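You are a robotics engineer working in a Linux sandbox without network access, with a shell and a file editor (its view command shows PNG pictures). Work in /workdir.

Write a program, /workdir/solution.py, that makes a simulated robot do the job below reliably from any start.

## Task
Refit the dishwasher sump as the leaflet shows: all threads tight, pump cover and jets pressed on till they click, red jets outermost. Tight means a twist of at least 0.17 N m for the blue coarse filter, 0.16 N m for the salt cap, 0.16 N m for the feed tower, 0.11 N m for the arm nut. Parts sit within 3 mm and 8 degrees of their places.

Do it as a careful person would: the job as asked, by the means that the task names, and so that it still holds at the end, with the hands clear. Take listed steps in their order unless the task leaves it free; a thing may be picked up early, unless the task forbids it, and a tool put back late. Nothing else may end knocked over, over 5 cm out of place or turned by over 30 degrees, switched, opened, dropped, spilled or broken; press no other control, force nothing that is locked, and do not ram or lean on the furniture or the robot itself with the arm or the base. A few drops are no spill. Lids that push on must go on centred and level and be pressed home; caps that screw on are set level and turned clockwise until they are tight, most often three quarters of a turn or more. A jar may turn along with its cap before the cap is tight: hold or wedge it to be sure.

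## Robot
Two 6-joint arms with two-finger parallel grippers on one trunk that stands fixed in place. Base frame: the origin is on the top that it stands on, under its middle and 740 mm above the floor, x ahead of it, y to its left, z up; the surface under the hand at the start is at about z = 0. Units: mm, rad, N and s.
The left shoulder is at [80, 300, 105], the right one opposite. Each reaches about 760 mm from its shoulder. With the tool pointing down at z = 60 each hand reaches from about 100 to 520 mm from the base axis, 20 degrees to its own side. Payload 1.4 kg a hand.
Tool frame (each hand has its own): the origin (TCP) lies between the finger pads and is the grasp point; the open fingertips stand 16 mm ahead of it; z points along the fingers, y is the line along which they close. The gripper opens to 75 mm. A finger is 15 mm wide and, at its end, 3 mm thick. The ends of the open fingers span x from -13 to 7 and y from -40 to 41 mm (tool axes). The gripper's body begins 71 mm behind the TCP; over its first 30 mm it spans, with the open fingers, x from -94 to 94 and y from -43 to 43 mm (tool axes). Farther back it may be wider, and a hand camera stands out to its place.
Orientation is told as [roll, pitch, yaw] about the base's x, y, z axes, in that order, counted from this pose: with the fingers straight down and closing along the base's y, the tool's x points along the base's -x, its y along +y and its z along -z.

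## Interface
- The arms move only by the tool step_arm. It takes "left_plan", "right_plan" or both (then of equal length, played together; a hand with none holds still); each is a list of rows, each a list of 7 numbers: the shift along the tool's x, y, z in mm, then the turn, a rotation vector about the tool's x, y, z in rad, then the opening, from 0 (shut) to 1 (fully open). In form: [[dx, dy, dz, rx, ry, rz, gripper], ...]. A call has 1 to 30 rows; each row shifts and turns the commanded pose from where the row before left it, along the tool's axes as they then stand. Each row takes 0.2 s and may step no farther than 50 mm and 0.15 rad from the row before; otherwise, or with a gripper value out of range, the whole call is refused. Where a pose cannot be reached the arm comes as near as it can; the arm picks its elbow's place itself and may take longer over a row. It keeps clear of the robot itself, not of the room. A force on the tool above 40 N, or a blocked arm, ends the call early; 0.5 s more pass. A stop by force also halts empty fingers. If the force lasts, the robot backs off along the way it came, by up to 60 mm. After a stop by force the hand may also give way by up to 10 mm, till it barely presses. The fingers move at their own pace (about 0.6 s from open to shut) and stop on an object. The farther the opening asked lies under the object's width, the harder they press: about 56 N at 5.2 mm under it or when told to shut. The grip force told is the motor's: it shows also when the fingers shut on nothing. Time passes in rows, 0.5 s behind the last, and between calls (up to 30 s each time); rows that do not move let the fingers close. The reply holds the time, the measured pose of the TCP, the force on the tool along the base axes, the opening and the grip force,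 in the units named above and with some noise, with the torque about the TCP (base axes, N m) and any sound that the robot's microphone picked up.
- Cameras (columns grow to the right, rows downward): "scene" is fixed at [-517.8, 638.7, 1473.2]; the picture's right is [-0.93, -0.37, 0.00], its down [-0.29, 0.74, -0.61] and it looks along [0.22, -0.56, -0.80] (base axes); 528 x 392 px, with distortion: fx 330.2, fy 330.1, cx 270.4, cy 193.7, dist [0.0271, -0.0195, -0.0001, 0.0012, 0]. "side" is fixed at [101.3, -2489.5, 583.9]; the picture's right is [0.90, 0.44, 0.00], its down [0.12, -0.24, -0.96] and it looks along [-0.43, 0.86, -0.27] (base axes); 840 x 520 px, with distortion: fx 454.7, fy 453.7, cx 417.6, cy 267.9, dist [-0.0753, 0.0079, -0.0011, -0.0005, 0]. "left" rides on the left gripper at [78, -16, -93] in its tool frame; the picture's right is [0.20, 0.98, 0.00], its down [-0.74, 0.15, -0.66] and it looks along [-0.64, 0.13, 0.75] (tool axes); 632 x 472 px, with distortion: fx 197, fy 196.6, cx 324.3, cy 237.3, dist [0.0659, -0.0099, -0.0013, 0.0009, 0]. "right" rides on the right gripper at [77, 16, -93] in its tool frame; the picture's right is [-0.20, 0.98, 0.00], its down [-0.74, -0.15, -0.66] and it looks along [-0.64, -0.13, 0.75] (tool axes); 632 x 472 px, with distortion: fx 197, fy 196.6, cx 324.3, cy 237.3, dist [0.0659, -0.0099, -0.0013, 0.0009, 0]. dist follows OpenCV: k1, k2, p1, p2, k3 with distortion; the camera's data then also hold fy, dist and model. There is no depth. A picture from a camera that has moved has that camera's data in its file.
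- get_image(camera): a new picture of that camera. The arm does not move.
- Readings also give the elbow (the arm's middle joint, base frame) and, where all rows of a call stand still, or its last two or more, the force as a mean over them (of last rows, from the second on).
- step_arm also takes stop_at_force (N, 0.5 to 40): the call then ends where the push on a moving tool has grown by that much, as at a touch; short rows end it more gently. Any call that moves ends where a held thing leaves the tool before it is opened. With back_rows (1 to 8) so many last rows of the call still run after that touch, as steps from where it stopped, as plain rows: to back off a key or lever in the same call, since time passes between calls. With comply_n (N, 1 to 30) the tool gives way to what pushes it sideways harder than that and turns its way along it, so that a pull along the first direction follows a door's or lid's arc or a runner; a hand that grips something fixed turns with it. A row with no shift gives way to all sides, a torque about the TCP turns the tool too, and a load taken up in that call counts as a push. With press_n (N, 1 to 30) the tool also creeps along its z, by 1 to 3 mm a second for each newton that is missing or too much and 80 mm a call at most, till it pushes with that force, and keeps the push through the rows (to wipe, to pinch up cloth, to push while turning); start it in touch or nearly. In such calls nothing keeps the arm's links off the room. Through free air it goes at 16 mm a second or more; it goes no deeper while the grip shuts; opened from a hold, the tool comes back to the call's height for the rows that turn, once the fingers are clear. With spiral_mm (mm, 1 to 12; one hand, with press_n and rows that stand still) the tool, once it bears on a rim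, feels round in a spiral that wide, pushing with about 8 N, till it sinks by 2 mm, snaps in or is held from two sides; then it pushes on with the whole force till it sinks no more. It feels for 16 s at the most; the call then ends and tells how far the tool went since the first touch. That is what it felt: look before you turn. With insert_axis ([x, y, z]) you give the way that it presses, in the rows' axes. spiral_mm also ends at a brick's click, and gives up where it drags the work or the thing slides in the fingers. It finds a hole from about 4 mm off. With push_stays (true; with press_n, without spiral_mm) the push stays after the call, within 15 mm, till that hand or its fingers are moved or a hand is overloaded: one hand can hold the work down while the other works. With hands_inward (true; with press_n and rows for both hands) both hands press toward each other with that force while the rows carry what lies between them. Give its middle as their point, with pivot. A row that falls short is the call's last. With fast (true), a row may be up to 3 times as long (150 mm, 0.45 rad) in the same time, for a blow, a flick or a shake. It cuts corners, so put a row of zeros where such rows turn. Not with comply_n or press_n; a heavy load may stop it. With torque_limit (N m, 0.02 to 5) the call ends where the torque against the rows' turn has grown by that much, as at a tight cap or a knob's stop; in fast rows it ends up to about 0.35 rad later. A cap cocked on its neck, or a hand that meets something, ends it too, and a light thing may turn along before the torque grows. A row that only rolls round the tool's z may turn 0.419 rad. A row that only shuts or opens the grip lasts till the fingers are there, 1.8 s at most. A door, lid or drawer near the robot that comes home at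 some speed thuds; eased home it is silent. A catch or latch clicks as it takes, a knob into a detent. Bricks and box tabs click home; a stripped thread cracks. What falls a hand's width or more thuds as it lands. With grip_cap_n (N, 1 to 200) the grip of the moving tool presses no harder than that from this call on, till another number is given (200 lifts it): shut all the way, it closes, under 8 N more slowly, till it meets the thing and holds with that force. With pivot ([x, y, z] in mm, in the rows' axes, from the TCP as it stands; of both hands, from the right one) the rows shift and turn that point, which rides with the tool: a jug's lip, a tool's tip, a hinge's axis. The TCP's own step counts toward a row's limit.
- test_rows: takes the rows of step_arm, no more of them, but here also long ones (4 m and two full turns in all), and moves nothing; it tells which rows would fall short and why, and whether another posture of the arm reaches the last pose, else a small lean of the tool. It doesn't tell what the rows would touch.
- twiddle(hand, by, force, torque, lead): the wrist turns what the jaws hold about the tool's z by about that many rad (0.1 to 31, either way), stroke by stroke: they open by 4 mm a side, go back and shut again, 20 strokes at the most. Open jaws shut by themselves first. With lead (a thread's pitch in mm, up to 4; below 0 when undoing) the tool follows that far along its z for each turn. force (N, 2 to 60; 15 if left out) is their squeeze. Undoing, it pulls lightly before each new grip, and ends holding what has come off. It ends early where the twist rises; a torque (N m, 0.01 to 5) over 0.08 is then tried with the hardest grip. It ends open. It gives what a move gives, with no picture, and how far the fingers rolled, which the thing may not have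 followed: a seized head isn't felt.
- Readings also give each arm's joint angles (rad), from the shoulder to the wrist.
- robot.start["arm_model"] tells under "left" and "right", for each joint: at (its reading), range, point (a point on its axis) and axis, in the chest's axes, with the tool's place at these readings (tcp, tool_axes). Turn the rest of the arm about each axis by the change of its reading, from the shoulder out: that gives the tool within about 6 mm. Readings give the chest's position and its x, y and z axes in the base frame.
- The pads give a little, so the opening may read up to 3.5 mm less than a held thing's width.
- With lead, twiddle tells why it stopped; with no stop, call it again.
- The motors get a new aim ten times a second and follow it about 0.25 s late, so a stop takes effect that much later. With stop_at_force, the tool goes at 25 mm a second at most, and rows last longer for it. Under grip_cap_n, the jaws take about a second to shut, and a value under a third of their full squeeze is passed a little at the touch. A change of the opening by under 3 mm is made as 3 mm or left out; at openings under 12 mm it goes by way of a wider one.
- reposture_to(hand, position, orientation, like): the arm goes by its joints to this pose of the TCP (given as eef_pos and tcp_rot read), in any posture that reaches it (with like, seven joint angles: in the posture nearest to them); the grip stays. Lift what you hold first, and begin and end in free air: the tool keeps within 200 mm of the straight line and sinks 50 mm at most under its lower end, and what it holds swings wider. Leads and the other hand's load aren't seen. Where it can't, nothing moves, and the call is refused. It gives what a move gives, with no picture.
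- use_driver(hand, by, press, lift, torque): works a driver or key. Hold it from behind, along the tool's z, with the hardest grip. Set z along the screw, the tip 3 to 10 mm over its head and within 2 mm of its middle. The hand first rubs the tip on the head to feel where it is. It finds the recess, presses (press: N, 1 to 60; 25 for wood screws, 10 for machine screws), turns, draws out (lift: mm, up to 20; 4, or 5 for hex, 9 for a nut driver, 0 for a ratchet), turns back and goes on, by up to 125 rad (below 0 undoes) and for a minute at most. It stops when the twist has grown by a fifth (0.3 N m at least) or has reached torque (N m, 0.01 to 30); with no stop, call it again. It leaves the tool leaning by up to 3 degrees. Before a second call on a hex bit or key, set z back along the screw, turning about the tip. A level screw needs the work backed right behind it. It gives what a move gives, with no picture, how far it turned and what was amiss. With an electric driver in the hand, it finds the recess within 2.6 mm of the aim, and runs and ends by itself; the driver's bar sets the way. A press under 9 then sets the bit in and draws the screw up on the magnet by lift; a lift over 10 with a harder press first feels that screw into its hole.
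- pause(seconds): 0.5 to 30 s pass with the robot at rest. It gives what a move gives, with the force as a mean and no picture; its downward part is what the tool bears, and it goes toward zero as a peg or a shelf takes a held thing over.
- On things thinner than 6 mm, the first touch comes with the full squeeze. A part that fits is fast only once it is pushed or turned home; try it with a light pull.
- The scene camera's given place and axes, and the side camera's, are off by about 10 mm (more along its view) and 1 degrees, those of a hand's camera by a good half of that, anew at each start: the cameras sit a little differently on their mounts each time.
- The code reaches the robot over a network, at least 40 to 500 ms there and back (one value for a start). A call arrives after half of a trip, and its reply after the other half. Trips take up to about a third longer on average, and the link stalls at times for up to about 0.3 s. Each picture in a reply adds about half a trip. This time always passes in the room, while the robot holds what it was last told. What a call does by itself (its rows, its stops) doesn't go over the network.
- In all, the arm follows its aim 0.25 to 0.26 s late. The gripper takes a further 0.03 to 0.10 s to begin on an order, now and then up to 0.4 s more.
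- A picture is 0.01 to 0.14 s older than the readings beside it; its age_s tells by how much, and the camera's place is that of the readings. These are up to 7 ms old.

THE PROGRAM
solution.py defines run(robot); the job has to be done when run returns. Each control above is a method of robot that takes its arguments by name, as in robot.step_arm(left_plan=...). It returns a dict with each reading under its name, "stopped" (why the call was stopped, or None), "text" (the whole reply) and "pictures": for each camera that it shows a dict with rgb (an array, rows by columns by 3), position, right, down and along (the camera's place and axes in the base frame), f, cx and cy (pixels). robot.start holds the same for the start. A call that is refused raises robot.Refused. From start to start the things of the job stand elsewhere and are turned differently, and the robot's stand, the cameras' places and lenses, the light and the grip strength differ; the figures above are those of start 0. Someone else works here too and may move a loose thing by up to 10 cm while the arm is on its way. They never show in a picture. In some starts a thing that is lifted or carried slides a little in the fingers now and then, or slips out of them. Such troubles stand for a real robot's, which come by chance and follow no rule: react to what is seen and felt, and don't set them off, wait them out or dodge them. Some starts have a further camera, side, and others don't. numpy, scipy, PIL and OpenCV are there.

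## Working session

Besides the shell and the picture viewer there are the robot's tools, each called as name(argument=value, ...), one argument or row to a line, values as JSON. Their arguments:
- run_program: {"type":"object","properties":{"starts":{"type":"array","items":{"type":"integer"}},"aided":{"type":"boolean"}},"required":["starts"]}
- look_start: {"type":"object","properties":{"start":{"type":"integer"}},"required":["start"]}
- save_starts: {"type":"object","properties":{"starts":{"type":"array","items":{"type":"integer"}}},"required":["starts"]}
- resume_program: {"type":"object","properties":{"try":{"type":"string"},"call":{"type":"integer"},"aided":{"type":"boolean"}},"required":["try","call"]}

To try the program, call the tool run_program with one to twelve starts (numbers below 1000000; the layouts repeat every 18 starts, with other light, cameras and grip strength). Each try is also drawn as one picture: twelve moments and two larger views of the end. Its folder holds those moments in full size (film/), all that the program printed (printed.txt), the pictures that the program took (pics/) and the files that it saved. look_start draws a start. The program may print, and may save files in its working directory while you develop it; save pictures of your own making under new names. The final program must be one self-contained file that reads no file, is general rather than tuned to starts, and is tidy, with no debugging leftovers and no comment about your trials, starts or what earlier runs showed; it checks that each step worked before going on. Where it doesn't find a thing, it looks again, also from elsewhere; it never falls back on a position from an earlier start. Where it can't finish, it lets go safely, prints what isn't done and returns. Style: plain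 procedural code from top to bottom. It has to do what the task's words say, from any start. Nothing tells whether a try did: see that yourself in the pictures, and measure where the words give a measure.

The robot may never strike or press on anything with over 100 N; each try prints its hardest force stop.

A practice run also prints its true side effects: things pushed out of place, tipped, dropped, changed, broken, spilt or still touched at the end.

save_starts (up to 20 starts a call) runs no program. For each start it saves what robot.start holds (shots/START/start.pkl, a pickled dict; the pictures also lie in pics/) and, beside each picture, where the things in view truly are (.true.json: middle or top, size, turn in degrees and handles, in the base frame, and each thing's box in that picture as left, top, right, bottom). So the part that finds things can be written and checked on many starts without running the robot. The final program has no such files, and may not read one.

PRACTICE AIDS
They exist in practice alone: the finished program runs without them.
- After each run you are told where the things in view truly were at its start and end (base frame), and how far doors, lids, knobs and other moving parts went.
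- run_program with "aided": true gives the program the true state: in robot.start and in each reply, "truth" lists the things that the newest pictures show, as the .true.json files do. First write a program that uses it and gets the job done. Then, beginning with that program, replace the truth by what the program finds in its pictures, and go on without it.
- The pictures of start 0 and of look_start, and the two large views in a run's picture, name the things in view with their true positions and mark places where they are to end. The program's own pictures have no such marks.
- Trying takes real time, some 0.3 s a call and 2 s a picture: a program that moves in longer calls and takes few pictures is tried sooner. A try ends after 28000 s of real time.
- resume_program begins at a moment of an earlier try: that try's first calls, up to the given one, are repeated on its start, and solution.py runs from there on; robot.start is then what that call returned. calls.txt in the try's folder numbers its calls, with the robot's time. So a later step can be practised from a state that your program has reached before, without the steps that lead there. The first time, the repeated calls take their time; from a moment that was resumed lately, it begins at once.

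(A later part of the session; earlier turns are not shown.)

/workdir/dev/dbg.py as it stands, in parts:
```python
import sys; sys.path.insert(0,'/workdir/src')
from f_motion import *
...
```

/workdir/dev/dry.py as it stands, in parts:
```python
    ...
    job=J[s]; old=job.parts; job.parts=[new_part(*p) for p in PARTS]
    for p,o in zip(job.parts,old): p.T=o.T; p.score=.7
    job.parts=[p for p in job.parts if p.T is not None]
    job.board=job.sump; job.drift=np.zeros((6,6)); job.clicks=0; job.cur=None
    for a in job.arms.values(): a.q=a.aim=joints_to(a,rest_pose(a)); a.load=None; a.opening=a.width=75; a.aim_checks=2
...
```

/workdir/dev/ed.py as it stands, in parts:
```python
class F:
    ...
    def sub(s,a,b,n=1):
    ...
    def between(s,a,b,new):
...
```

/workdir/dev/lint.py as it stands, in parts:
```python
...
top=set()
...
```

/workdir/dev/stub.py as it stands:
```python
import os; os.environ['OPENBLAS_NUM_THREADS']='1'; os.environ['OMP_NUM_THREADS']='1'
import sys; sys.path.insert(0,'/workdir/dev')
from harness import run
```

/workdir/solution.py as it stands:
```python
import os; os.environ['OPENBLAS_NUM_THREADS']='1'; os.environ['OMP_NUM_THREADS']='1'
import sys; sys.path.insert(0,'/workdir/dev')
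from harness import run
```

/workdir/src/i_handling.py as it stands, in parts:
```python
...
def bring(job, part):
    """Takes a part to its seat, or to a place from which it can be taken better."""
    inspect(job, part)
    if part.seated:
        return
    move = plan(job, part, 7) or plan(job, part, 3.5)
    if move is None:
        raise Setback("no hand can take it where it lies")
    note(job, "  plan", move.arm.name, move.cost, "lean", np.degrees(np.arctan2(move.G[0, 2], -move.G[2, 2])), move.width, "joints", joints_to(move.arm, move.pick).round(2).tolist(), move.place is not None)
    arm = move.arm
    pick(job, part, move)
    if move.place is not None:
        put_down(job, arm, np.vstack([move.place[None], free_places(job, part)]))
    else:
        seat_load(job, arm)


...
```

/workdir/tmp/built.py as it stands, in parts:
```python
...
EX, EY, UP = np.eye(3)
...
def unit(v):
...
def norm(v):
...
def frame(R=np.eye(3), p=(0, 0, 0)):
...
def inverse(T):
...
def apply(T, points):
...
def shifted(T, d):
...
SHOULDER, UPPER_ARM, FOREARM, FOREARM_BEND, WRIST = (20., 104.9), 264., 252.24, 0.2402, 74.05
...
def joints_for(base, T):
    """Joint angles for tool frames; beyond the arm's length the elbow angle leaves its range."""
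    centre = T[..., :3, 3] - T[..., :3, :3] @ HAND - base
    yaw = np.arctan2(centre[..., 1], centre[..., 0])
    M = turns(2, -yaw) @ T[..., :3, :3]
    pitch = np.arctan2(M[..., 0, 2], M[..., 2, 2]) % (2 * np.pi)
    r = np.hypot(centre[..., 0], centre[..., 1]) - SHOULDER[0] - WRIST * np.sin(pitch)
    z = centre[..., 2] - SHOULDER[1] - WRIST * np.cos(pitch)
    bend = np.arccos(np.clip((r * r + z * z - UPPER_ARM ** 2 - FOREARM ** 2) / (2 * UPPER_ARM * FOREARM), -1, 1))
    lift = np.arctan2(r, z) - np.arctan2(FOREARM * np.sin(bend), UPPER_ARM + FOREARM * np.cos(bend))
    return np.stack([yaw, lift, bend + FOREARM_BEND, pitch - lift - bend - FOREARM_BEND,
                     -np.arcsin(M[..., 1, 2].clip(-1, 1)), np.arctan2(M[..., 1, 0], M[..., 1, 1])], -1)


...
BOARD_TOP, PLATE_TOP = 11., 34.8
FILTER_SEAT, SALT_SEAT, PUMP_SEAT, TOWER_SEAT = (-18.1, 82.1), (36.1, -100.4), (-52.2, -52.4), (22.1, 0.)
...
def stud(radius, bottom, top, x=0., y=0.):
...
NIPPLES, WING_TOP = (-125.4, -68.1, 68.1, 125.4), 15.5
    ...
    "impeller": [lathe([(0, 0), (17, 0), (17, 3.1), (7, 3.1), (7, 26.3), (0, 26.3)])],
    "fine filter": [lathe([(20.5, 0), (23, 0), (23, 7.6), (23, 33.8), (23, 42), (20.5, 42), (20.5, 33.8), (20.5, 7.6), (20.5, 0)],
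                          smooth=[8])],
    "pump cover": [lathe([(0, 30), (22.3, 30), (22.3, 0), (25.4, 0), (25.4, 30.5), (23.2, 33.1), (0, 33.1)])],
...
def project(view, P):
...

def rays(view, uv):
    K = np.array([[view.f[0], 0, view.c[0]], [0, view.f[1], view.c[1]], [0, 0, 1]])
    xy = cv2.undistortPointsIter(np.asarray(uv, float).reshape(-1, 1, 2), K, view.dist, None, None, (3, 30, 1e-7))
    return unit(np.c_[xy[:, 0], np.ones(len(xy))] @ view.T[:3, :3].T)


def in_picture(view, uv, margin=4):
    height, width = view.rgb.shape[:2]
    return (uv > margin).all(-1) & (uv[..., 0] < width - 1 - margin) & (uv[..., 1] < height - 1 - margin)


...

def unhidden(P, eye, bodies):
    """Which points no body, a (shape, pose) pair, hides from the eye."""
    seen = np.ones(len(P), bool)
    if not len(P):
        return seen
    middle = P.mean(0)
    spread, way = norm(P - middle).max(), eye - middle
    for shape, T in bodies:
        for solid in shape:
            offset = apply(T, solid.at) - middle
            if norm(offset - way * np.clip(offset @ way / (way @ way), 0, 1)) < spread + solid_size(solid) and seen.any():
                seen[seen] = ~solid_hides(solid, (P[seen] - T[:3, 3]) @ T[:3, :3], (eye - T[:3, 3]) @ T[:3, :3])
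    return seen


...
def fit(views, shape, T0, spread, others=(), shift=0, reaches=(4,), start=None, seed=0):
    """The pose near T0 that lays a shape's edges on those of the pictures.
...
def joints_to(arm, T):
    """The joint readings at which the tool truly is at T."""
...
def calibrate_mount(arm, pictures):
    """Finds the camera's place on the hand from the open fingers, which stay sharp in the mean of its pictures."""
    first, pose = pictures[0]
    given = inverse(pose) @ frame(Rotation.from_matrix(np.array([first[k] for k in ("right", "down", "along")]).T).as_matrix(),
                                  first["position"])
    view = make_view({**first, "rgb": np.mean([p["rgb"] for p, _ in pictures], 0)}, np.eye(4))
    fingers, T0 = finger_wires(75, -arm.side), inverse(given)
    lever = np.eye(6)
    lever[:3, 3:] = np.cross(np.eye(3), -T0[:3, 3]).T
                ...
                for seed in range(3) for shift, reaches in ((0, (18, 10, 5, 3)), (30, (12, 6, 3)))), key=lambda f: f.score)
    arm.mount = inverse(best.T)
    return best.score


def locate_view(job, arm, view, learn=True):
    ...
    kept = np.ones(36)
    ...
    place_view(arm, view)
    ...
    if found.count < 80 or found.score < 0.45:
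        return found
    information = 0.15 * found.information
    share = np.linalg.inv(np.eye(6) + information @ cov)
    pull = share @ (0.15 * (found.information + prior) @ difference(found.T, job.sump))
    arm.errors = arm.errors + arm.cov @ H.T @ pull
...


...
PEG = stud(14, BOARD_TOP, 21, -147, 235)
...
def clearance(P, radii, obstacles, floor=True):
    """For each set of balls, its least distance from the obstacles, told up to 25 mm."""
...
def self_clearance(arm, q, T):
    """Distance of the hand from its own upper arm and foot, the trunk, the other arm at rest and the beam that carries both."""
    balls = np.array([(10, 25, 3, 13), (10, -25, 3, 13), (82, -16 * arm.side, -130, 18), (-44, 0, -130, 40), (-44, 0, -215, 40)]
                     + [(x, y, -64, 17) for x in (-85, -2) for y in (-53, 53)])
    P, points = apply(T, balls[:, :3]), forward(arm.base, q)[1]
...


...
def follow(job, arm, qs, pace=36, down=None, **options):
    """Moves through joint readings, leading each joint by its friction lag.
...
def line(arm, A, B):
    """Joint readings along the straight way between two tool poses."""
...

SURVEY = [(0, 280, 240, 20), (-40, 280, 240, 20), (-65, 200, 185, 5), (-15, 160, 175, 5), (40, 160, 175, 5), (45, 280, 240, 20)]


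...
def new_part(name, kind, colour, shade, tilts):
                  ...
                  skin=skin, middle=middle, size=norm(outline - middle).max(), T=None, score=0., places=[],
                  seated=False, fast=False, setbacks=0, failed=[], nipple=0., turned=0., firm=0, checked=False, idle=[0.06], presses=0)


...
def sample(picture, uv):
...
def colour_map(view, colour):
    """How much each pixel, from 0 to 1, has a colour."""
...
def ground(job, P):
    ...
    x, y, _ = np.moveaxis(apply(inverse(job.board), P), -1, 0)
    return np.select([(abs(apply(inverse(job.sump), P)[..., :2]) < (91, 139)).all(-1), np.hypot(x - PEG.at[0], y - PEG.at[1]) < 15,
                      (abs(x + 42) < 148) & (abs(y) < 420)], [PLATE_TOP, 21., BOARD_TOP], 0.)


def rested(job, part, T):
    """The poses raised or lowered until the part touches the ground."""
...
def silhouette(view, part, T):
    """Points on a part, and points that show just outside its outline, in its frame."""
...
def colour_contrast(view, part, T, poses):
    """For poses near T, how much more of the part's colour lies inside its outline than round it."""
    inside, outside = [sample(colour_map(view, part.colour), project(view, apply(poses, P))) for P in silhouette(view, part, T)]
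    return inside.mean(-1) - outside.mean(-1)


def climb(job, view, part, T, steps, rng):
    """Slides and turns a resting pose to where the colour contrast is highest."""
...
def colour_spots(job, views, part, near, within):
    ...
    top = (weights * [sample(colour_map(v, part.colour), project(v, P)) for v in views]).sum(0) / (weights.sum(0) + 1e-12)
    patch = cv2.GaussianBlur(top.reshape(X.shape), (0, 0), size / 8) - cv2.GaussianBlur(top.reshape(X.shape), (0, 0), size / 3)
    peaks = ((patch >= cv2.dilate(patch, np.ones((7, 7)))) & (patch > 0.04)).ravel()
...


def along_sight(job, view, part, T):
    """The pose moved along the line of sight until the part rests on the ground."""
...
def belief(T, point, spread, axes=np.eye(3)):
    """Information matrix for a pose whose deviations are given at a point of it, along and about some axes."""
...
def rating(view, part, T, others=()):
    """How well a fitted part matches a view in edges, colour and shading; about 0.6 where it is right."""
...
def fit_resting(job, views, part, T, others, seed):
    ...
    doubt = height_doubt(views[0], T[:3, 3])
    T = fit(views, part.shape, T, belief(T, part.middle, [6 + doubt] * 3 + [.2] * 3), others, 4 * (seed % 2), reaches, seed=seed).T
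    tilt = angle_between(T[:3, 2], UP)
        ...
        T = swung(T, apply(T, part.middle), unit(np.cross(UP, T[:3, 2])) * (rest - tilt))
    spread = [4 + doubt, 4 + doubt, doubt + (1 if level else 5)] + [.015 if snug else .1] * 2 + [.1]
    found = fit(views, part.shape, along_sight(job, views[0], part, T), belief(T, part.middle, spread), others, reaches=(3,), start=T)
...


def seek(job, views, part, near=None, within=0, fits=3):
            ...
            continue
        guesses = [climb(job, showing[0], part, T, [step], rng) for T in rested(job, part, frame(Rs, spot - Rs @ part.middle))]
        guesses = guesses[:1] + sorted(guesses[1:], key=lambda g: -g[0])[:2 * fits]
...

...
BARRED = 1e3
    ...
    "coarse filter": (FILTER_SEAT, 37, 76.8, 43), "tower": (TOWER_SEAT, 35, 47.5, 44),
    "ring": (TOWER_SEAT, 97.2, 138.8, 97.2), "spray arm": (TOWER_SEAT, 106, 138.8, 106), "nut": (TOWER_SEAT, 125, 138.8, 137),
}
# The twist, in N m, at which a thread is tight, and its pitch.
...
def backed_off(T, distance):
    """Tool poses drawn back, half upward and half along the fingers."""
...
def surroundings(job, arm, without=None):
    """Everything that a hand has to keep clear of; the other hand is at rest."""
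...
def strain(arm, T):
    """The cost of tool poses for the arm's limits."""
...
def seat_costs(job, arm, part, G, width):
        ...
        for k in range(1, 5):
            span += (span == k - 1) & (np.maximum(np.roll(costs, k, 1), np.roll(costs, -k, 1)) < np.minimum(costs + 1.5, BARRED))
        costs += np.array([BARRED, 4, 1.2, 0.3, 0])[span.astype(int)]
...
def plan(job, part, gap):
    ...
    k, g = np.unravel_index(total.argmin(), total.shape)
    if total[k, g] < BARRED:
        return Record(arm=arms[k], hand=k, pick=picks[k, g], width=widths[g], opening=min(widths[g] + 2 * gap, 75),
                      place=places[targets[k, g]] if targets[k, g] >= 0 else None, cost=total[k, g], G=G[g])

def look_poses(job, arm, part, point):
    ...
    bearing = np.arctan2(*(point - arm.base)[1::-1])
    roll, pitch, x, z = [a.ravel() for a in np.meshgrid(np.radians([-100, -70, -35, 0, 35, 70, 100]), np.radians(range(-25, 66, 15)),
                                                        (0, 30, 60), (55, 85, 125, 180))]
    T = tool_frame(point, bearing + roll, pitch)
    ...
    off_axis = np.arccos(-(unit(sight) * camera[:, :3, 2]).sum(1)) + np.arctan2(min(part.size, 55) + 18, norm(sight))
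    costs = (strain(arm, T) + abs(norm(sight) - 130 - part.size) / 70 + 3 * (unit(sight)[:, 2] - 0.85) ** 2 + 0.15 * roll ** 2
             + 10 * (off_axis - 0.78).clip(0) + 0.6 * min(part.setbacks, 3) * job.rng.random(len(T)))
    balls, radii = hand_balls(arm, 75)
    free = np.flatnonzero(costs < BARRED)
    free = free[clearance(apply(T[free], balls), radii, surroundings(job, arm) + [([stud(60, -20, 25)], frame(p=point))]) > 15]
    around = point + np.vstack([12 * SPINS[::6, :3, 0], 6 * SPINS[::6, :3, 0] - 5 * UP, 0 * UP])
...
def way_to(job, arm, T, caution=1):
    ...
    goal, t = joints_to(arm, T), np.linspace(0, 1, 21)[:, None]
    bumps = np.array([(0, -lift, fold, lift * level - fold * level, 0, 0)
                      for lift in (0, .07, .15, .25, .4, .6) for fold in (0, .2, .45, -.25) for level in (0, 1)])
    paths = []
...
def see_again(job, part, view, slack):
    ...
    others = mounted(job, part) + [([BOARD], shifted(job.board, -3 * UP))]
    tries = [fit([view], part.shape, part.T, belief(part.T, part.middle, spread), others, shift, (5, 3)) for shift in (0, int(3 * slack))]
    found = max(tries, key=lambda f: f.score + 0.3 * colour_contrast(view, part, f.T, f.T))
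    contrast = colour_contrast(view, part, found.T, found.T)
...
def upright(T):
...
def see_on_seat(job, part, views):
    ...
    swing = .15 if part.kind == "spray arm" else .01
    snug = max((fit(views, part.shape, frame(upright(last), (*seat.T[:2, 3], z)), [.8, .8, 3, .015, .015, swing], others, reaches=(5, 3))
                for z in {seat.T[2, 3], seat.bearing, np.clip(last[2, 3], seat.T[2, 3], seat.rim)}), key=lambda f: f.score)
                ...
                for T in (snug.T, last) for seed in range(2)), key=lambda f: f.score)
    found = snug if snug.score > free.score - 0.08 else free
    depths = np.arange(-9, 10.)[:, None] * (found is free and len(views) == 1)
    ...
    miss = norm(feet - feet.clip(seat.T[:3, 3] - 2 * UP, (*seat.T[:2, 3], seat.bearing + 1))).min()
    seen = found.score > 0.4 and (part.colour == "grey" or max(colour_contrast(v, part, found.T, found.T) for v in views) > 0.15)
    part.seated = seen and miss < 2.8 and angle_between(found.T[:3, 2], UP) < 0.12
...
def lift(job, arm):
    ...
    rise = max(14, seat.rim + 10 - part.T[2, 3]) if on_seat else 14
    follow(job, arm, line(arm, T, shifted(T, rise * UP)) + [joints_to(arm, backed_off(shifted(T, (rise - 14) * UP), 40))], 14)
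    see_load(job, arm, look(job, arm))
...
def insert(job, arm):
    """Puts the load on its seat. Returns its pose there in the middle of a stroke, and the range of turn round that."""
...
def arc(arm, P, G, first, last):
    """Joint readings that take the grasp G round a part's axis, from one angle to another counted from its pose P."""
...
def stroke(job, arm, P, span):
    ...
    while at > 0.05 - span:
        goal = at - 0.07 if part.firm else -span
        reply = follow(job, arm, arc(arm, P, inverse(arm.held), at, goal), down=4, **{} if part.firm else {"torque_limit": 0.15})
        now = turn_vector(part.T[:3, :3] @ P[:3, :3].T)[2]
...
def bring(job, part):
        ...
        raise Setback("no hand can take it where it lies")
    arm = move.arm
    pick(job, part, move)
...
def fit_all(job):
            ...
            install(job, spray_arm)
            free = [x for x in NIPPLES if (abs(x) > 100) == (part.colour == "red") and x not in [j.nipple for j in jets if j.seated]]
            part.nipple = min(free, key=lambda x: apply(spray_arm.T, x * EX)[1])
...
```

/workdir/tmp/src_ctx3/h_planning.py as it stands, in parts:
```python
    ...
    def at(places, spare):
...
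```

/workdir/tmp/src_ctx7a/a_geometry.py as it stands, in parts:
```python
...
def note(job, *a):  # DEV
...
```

```bash
cd /workdir; cat > /tmp/e4.py <<'E'
import sys; sys.path.insert(0,'/workdir/dev')
from ed import *
a=F('src/a_geometry.py')
a.sub('    lift = np.arctan2(r, z)','    lean = np.arctan2(r, z)').sub('[yaw, lift, bend + FOREARM_BEND, pitch - lift - bend','[yaw, lean, bend + FOREARM_BEND, pitch - lean - bend')
b=F('src/b_shapes.py')
b.sub('''(23, 42), (20.5, 42), (20.5, 33.8), (20.5, 7.6), (20.5, 0)],
                          smooth=[8])],''','''(23, 42), (20.5, 42), (20.5, 33.8), (20.5, 7.6),
                           (20.5, 0)], smooth=[8])],''')
c=F('src/c_vision.py')
c.between('def rays(view, uv):','def in_picture','')
c.sub('def unhidden(P, eye, bodies):','def unhidden(P, eye, things):').sub('"""Which points no body, a (shape, pose) pair, hides from the eye."""','"""Which points none of the things, each a shape and its pose, hides from the eye."""').sub('for shape, T in bodies:','for shape, T in things:')
d=F('src/d_robot.py')
d.sub('''    given = inverse(pose) @ frame(Rotation.from_matrix(np.array([first[k] for k in ("right", "down", "along")]).T).as_matrix(),
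                                  first["position"])
''','''    axes = Rotation.from_matrix(np.array([first[k] for k in ("right", "down", "along")]).T).as_matrix()
    given = inverse(pose) @ frame(axes, first["position"])
''').sub('''    arm.mount = inverse(best.T)
    return best.score
''','''    arm.mount = inverse(best.T)
''')
e=F('src/e_room.py')
e.sub('"""Distance of the hand from its own upper arm and foot, the trunk, the other arm at rest and the beam that carries both."""','"""Distance of the hand from its own upper arm and foot, the trunk, the other arm at rest and the beam under both."""')
e.sub('''(-44, 0, -130, 40), (-44, 0, -215, 40)]
                     + [(x, y, -64, 17)''','''(-44, 0, -130, 40),
                      (-44, 0, -215, 40)] + [(x, y, -64, 17)''')
f=F('src/f_motion.py')
f.sub('''SURVEY = [(0, 280, 240, 20), (-40, 280, 240, 20), (-65, 200, 185, 5), (-15, 160, 175, 5), (40, 160, 175, 5), (45, 280, 240, 20)]''',
'''SURVEY = [(0, 280, 240, 20), (-40, 280, 240, 20), (-65, 200, 185, 5), (-15, 160, 175, 5), (40, 160, 175, 5),
          (45, 280, 240, 20)]''')
g=F('src/g_finding.py')
g.sub('''                  seated=False, fast=False, setbacks=0, failed=[], nipple=0., turned=0., firm=0, checked=False, idle=[0.06], presses=0)''',
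'''                  seated=False, fast=False, setbacks=0, failed=[], nipple=0., turned=0., firm=0, checked=False,
                  idle=[0.06], presses=0)''')
g.sub('''    return np.select([(abs(apply(inverse(job.sump), P)[..., :2]) < (91, 139)).all(-1), np.hypot(x - PEG.at[0], y - PEG.at[1]) < 15,
                      (abs(x + 42) < 148) & (abs(y) < 420)], [PLATE_TOP, 21., BOARD_TOP], 0.)''',
'''    plate = (abs(apply(inverse(job.sump), P)[..., :2]) < (91, 139)).all(-1)
    peg, board = np.hypot(x - PEG.at[0], y - PEG.at[1]) < 15, (abs(x + 42) < 148) & (abs(y) < 420)
    return np.select([plate, peg, board], [PLATE_TOP, 21., BOARD_TOP], 0.)''')
g.sub('''    inside, outside = [sample(colour_map(view, part.colour), project(view, apply(poses, P))) for P in silhouette(view, part, T)]''',
'''    inside, outside = [sample(colour_map(view, part.colour), project(view, apply(poses, P)))
                       for P in silhouette(view, part, T)]''')
g.sub('''    patch = cv2.GaussianBlur(top.reshape(X.shape), (0, 0), size / 8) - cv2.GaussianBlur(top.reshape(X.shape), (0, 0), size / 3)''',
'''    patch = np.subtract(*[cv2.GaussianBlur(top.reshape(X.shape), (0, 0), size / n) for n in (8, 3)])''')
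g.sub('''    T = fit(views, part.shape, T, belief(T, part.middle, [6 + doubt] * 3 + [.2] * 3), others, 4 * (seed % 2), reaches, seed=seed).T''',
'''    prior = belief(T, part.middle, [6 + doubt] * 3 + [.2] * 3)
    T = fit(views, part.shape, T, prior, others, 4 * (seed % 2), reaches, seed=seed).T''')
g.between('''    spread = [4 + doubt, 4 + doubt''','''    return found


def seek''','''    prior = belief(T, part.middle, [4 + doubt, 4 + doubt, doubt + (1 if level else 5)] + [.015 if snug else .1] * 2 + [.1])
    found = fit(views, part.shape, along_sight(job, views[0], part, T), prior, others, reaches=(3,), start=T)
    singly = [fit([v], part.shape, found.T, [1] * 3 + [.004] * 3, others, reaches=(3,)) if views[1:] else found for v in views]
    likelihood = 1 if snug else 0.8 if level else 0.95
    found.score = likelihood * np.mean([rating(v, part, f.T, others) for v, f in zip(views, singly)])
''')
g.sub('''        guesses = [climb(job, showing[0], part, T, [step], rng) for T in rested(job, part, frame(Rs, spot - Rs @ part.middle))]''',
'''        poses = rested(job, part, frame(Rs, spot - Rs @ part.middle))
        guesses = [climb(job, showing[0], part, T, [step], rng) for T in poses]''')
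h=F('src/h_planning.py')
h.sub('''    "ring": (TOWER_SEAT, 97.2, 138.8, 97.2), "spray arm": (TOWER_SEAT, 106, 138.8, 106), "nut": (TOWER_SEAT, 125, 138.8, 137),''',
'''    "ring": (TOWER_SEAT, 97.2, 138.8, 97.2), "spray arm": (TOWER_SEAT, 106, 138.8, 106),
    "nut": (TOWER_SEAT, 125, 138.8, 137),''')
h.sub('''            span += (span == k - 1) & (np.maximum(np.roll(costs, k, 1), np.roll(costs, -k, 1)) < np.minimum(costs + 1.5, BARRED))''',
'''            ends = np.maximum(np.roll(costs, k, 1), np.roll(costs, -k, 1))
            span += (span == k - 1) & (ends < np.minimum(costs + 1.5, BARRED))''')
h.sub('''    roll, pitch, x, z = [a.ravel() for a in np.meshgrid(np.radians([-100, -70, -35, 0, 35, 70, 100]), np.radians(range(-25, 66, 15)),
                                                        (0, 30, 60), (55, 85, 125, 180))]''',
'''    rolls, pitches = np.radians([-100, -70, -35, 0, 35, 70, 100]), np.radians(range(-25, 66, 15))
    roll, pitch, x, z = [a.ravel() for a in np.meshgrid(rolls, pitches, (0, 30, 60), (55, 85, 125, 180))]''')
h.sub('''    costs = (strain(arm, T) + abs(norm(sight) - 130 - part.size) / 70 + 3 * (unit(sight)[:, 2] - 0.85) ** 2 + 0.15 * roll ** 2
             + 10 * (off_axis''','''    costs = (strain(arm, T) + abs(norm(sight) - 130 - part.size) / 70 + 3 * (unit(sight)[:, 2] - 0.85) ** 2
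             + 0.15 * roll ** 2 + 10 * (off_axis''')
h.sub('''    free = free[clearance(apply(T[free], balls), radii, surroundings(job, arm) + [([stud(60, -20, 25)], frame(p=point))]) > 15]''',
'''    obstacles = surroundings(job, arm) + [([stud(60, -20, 25)], frame(p=point))]
    free = free[clearance(apply(T[free], balls), radii, obstacles) > 15]''')
h.sub('''[(0, -lift, fold, lift * level - fold * level, 0, 0)
                      for lift in''','''[(0, -rise, fold, rise * level - fold * level, 0, 0)
                      for rise in''')
h.sub('''                      place=places[targets[k, g]] if targets[k, g] >= 0 else None, cost=total[k, g], G=G[g])''',
'''                      place=places[targets[k, g]] if targets[k, g] >= 0 else None)''')
h.sub('''    if total[k, g] < BARRED:
''','''    note(job, "  plan", arms[k].name, total[k, g], "lean", np.degrees(np.arctan2(G[g, 0, 2], -G[g, 2, 2])), widths[g], "joints", joints_to(arms[k], picks[k, g]).round(2).tolist(), targets[k, g] >= 0)
    if total[k, g] < BARRED:
''')
i=F('src/i_handling.py')
i.between('''    note(job, "  plan", move.arm.name''','''    arm = move.arm''','')
i.sub('''    tries = [fit([view], part.shape, part.T, belief(part.T, part.middle, spread), others, shift, (5, 3)) for shift in (0, int(3 * slack))]''',
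'''    tries = [fit([view], part.shape, part.T, belief(part.T, part.middle, spread), others, shift, (5, 3))
             for shift in (0, int(3 * slack))]''')
i.between('''    snug = max((fit(views, part.shape, frame(upright(last)''','''    found = snug if''','''    heights = {seat.T[2, 3], seat.bearing, np.clip(last[2, 3], seat.T[2, 3], seat.rim)}
    snug = max((fit(views, part.shape, frame(upright(last), (*seat.T[:2, 3], z)), [.8, .8, 3, .015, .015, swing], others,
                    reaches=(5, 3)) for z in heights), key=lambda f: f.score)
    free = max((fit(views, part.shape, T, belief(T, part.middle, [5, 5, 5, .2, .2, swing]), others, reaches=(10, 5, 3),
                    seed=seed) for T in (snug.T, last) for seed in range(2)), key=lambda f: f.score)
''')
i.sub('''    seen = found.score > 0.4 and (part.colour == "grey" or max(colour_contrast(v, part, found.T, found.T) for v in views) > 0.15)''',
'''    coloured = part.colour == "grey" or max(colour_contrast(v, part, found.T, found.T) for v in views) > 0.15
    seen = found.score > 0.4 and coloured''')
i.sub('''    follow(job, arm, line(arm, T, shifted(T, rise * UP)) + [joints_to(arm, backed_off(shifted(T, (rise - 14) * UP), 40))], 14)''',
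'''    end = backed_off(shifted(T, (rise - 14) * UP), 40)
    follow(job, arm, line(arm, T, shifted(T, rise * UP)) + [joints_to(arm, end)], 14)''')
i.sub('''        goal = at - 0.07 if part.firm else -span
        reply = follow(job, arm, arc(arm, P, inverse(arm.held), at, goal), down=4, **{} if part.firm else {"torque_limit": 0.15})''',
'''        goal, limit = (at - 0.07, {}) if part.firm else (-span, {"torque_limit": 0.15})
        reply = follow(job, arm, arc(arm, P, inverse(arm.held), at, goal), down=4, **limit)''')
j=F('src/j_job.py')
j.sub('''            free = [x for x in NIPPLES if (abs(x) > 100) == (part.colour == "red") and x not in [j.nipple for j in jets if j.seated]]''',
'''            used = [jet.nipple for jet in jets if jet.seated]
            free = [x for x in NIPPLES if (abs(x) > 100) == (part.colour == "red") and x not in used]''')
E
python /tmp/e4.py; grep -n "turned" src/*.py | cut -c1-150; python dev/build.py tmp/built.py; python dev/lint.py tmp/built.py; sed -i 's/job.clicks=0; job.cur=None/job.clicks=0; job.cur=None; job.rng=np.random.default_rng(0)/' dev/dry.py; cd dev; timeout 500 python dry.py 1 2>&1 | tail
```

```text
src/a_geometry.py:72:    """The frame turned by the rotation vector w about a point."""
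src/b_shapes.py:8:    """A turned solid from (radius, height) corners; the smooth ones show no edge."""
src/g_finding.py:40:                  seated=False, fast=False, setbacks=0, failed=[], nipple=0., turned=0., firm=0, checked=False,
src/g_finding.py:102:    """Ways that a part may be turned: resting on level ground, or leaning on the board's edge."""
src/g_finding.py:270:    """Fits a part anew, where it was found, from every way that it may be turned; returns the best fit."""
src/i_handling.py:240:    """Lowers the load, turned as P and over its place, until it is held up or its foot is at the least height."""
src/i_handling.py:383:        part.turned, at = part.turned + at - (now if reply["stopped"] else goal), now if reply["stopped"] else goal
src/i_handling.py:385:        note(job, "    stroke", np.degrees(part.turned), np.degrees([at, now]), "tz", twist, "F", arm.force, (part.T - P)[:3, 3]
src/i_handling.py:448:    part.turned, part.firm, part.idle, part.presses = 0, 0, [0.06], 0
unused top: ['run']
unused fields: set()
long lines: [] lines 2012
UNF the arm nut could not be fitted
1 calls 2037 pics 193 t 4329 cpu 104 touch 3730
```

```bash
cd /workdir; cat > /tmp/e5.py <<'E'
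import sys; sys.path.insert(0,'/workdir/dev')
from ed import *
F('src/g_finding.py').sub('''nipple=0., turned=0., firm=0, checked=False,
                  idle=[0.06], presses=0)''','''nipple=0., firm=0, checked=False, idle=[0.06], presses=0)''')
i=F('src/i_handling.py')
i.sub('''        part.turned, at = part.turned + at - (now if reply["stopped"] else goal), now if reply["stopped"] else goal
''','''        part.turned = getattr(part, "turned", 0) + at - (now if reply["stopped"] else goal)  # DEV
        at = now if reply["stopped"] else goal
''').sub('''    part.turned, part.firm, part.idle, part.presses = 0, 0, [0.06], 0
''','''    part.turned = 0  # DEV
    part.firm, part.idle, part.presses = 0, [0.06], 0
''')
F('dev/dry.py').sub("p.T=o.T; p.score=.7","p.T=o.T; p.score=.7; p.turned=0")
E
python /tmp/e5.py; grep -v -E "TOUCH|sump 0|stroke|grip |again" /tmp/dry/log.txt | grep -n -A40 "PART arm nut" | cut -c1-170; grep -c TOUCH /tmp/dry/log.txt; grep -E "PART|TOUCH" /tmp/dry/log.txt | cut -c1-20 | uniq -c | head -30
```

```text
131:PART arm nut call 372 t 591.80 wall 29.14 cpu 40.41 MB 175
132-  inspect [190.5 251.4 10.1] left ((0.70 [190.5 251.4 10.1] 0.00))
133-  plan left 5.72 lean 0.00 30.60 joints (-0.28 -0.25 2.47 0.93 -0.03 -0.49) True
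134-  load [-0.0 -0.0 0.0 -0.0 0.0 -0.0] 0.70 100 y 0.00
135-  put down 0 [285.5 157.4 11.0] 0.00 0.00
136-  load [-0.0 0.0 -0.0 0.0 0.0 0.0] 0.70 100 y 0.00
137-    lower -3.09 [0.1 0.1 0.0] F [0.0 0.0 0.0]
138-  inspect [285.6 157.5 21.1] left ((0.70 [285.6 157.5 21.1] 0.03))
139-  plan right 2.87 lean 40.00 30.60 joints (1.07 0.47 1.71 0.23 -0.13 -0.08) False
140-  load [0.0 -0.0 -0.0 -0.0 0.0 -0.0] 0.70 100 y 0.00
141-  load [0.0 0.0 0.0 -0.0 -0.0 -0.0] 0.70 100 y 0.00
142-  support [0.0 0.0 0.0 0.0 0.0 0.0] 0.70 100 2
143-  hover [0.1 0.0 16.9] 0.03 rim 13.80 bearing 12.00
144-    lower 9.94 [-0.0 -0.1 12.0] F [0.0 0.0 0.0]
145-    lower 8.00 [-0.0 -0.1 12.0] F [0.0 0.0 0.0]
146-    lower 8.00 [-0.0 -0.1 12.0] F [0.0 0.0 0.0]
147-    lower 8.00 [-0.0 -0.1 12.0] F [0.0 0.0 0.0]
148-    lower 8.00 [-0.0 -0.1 12.0] F [0.0 0.0 0.0]
149-    lower 8.00 [-0.0 -0.1 12.0] F [0.0 0.0 0.0]
150-  support [0.0 0.0 0.0 0.0 0.0 0.0] 0.39 100 18
151-  on seat snug [0.0 0.0 12.0] 0.70 free [0.0 0.0 12.0] 0.00 0.70 100 miss 0.00
152-  ! 489 t 836.4000000000023 heard: snap
153-  ! 495 t 849.0000000000024 heard: snap
154-  ! 500 t 861.6000000000025 heard: snap
155-  ! 505 t 874.2000000000027 heard: snap
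156-  ! 510 t 886.8000000000028 heard: snap
157-  ! 515 t 899.4000000000029 heard: snap
158-  ! 521 t 912.0000000000031 heard: snap
159-  ! 526 t 924.6000000000032 heard: snap
160-  ! 531 t 937.2000000000033 heard: snap
161-    pull [-0.2 -0.1 8.6] F [0.0 0.0 0.0]
162-  load [0.0 0.0 0.0 -0.0 -0.0 0.0] 0.70 100 y 0.00
163-  load [0.0 -0.0 0.0 -0.0 -0.0 0.0] 0.70 100 y -0.00
164-  support [0.0 0.0 0.0 0.0 0.0 0.0] 0.70 100 2
165-  hover [0.1 -0.0 16.4] 0.21 rim 13.80 bearing 12.00
166-    lower 9.37 [0.1 -0.2 12.0] F [0.0 0.0 0.0]
167-    lower 8.00 [0.1 -0.2 12.0] F [0.0 0.0 0.0]
168-    lower 8.00 [0.1 -0.2 12.0] F [0.0 0.0 0.0]
169-    lower 8.00 [0.1 -0.2 12.0] F [0.0 0.0 0.0]
170-    lower 8.00 [0.1 -0.2 12.0] F [0.0 0.0 0.0]
171-  support [0.0 0.0 0.0 0.0 0.0 0.0] 0.39 100 18
3730
      1 PART flat sieve call
      1 PART salt strainer c
      1 PART impeller call 4
      1 PART fine filter cal
      1 PART pump cover call
      1 PART salt cap call 1
      1 PART coarse filter c
      1 PART feed tower call
      1 PART bearing ring ca
      1 PART spray arm call 
      1 PART arm nut call 37
      1    TOUCH -5.6
      2    TOUCH -5.0
      1    TOUCH -5.8
      1    TOUCH -5.6
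      1    TOUCH -5.0
      2    TOUCH -5.2
      1    TOUCH -5.3
      1    TOUCH -5.8
      1    TOUCH -6.4
      1    TOUCH -5.7
      1    TOUCH -5.2
      1    TOUCH -5.8
      1    TOUCH -5.1
      1    TOUCH -5.2
      1    TOUCH -5.9
      1    TOUCH -5.5
      1    TOUCH -5.8
      1    TOUCH -6.8
      1    TOUCH -6.3
```

```bash
cd /workdir; mkdir -p /tmp/old/dev; cp dev/{dbg,harness,dry}.py /tmp/old/dev/; ln -sfn /workdir/tmp /tmp/old/tmp; sed -i 's#/workdir/src#/workdir/tmp/src_ctx7a#' /tmp/old/dev/dbg.py; sed -i 's#/tmp/dry#/tmp/dry2#g' /tmp/old/dev/dry.py; (cd /tmp/old/dev; timeout 400 python dry.py 1 2>&1 | tail -3) & (cd dev; sed 's#/tmp/dry#/tmp/dry3#g' dry.py > dry3.py; timeout 400 python dry3.py 4 2>&1 | tail -3; rm dry3.py); wait; nproc
```

```text
UNF the arm nut could not be fitted
4 calls 2056 pics 195 t 4323 cpu 120 touch 3220
UNF the arm nut could not be fitted
1 calls 2037 pics 193 t 4329 cpu 124 touch 3730
2
```

```bash
cd /workdir; python dev/build.py solution.py; python dev/lint.py solution.py; python -c "import solution; print('ok')"; grep -n -E "DEV|note\(|snap\(|open\(|pickle" solution.py; rm -rf tmp/src_ctx8a; cp -r src tmp/src_ctx8a; cp solution.py tmp/solution_020.py; df -h /workdir | tail -1; du -sh runs
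```

```text
unused top: ['run']
unused fields: set()
long lines: [] lines 2011
ok
/dev/vda        252G  5.3G   76G   7% /
2.8G	runs
```

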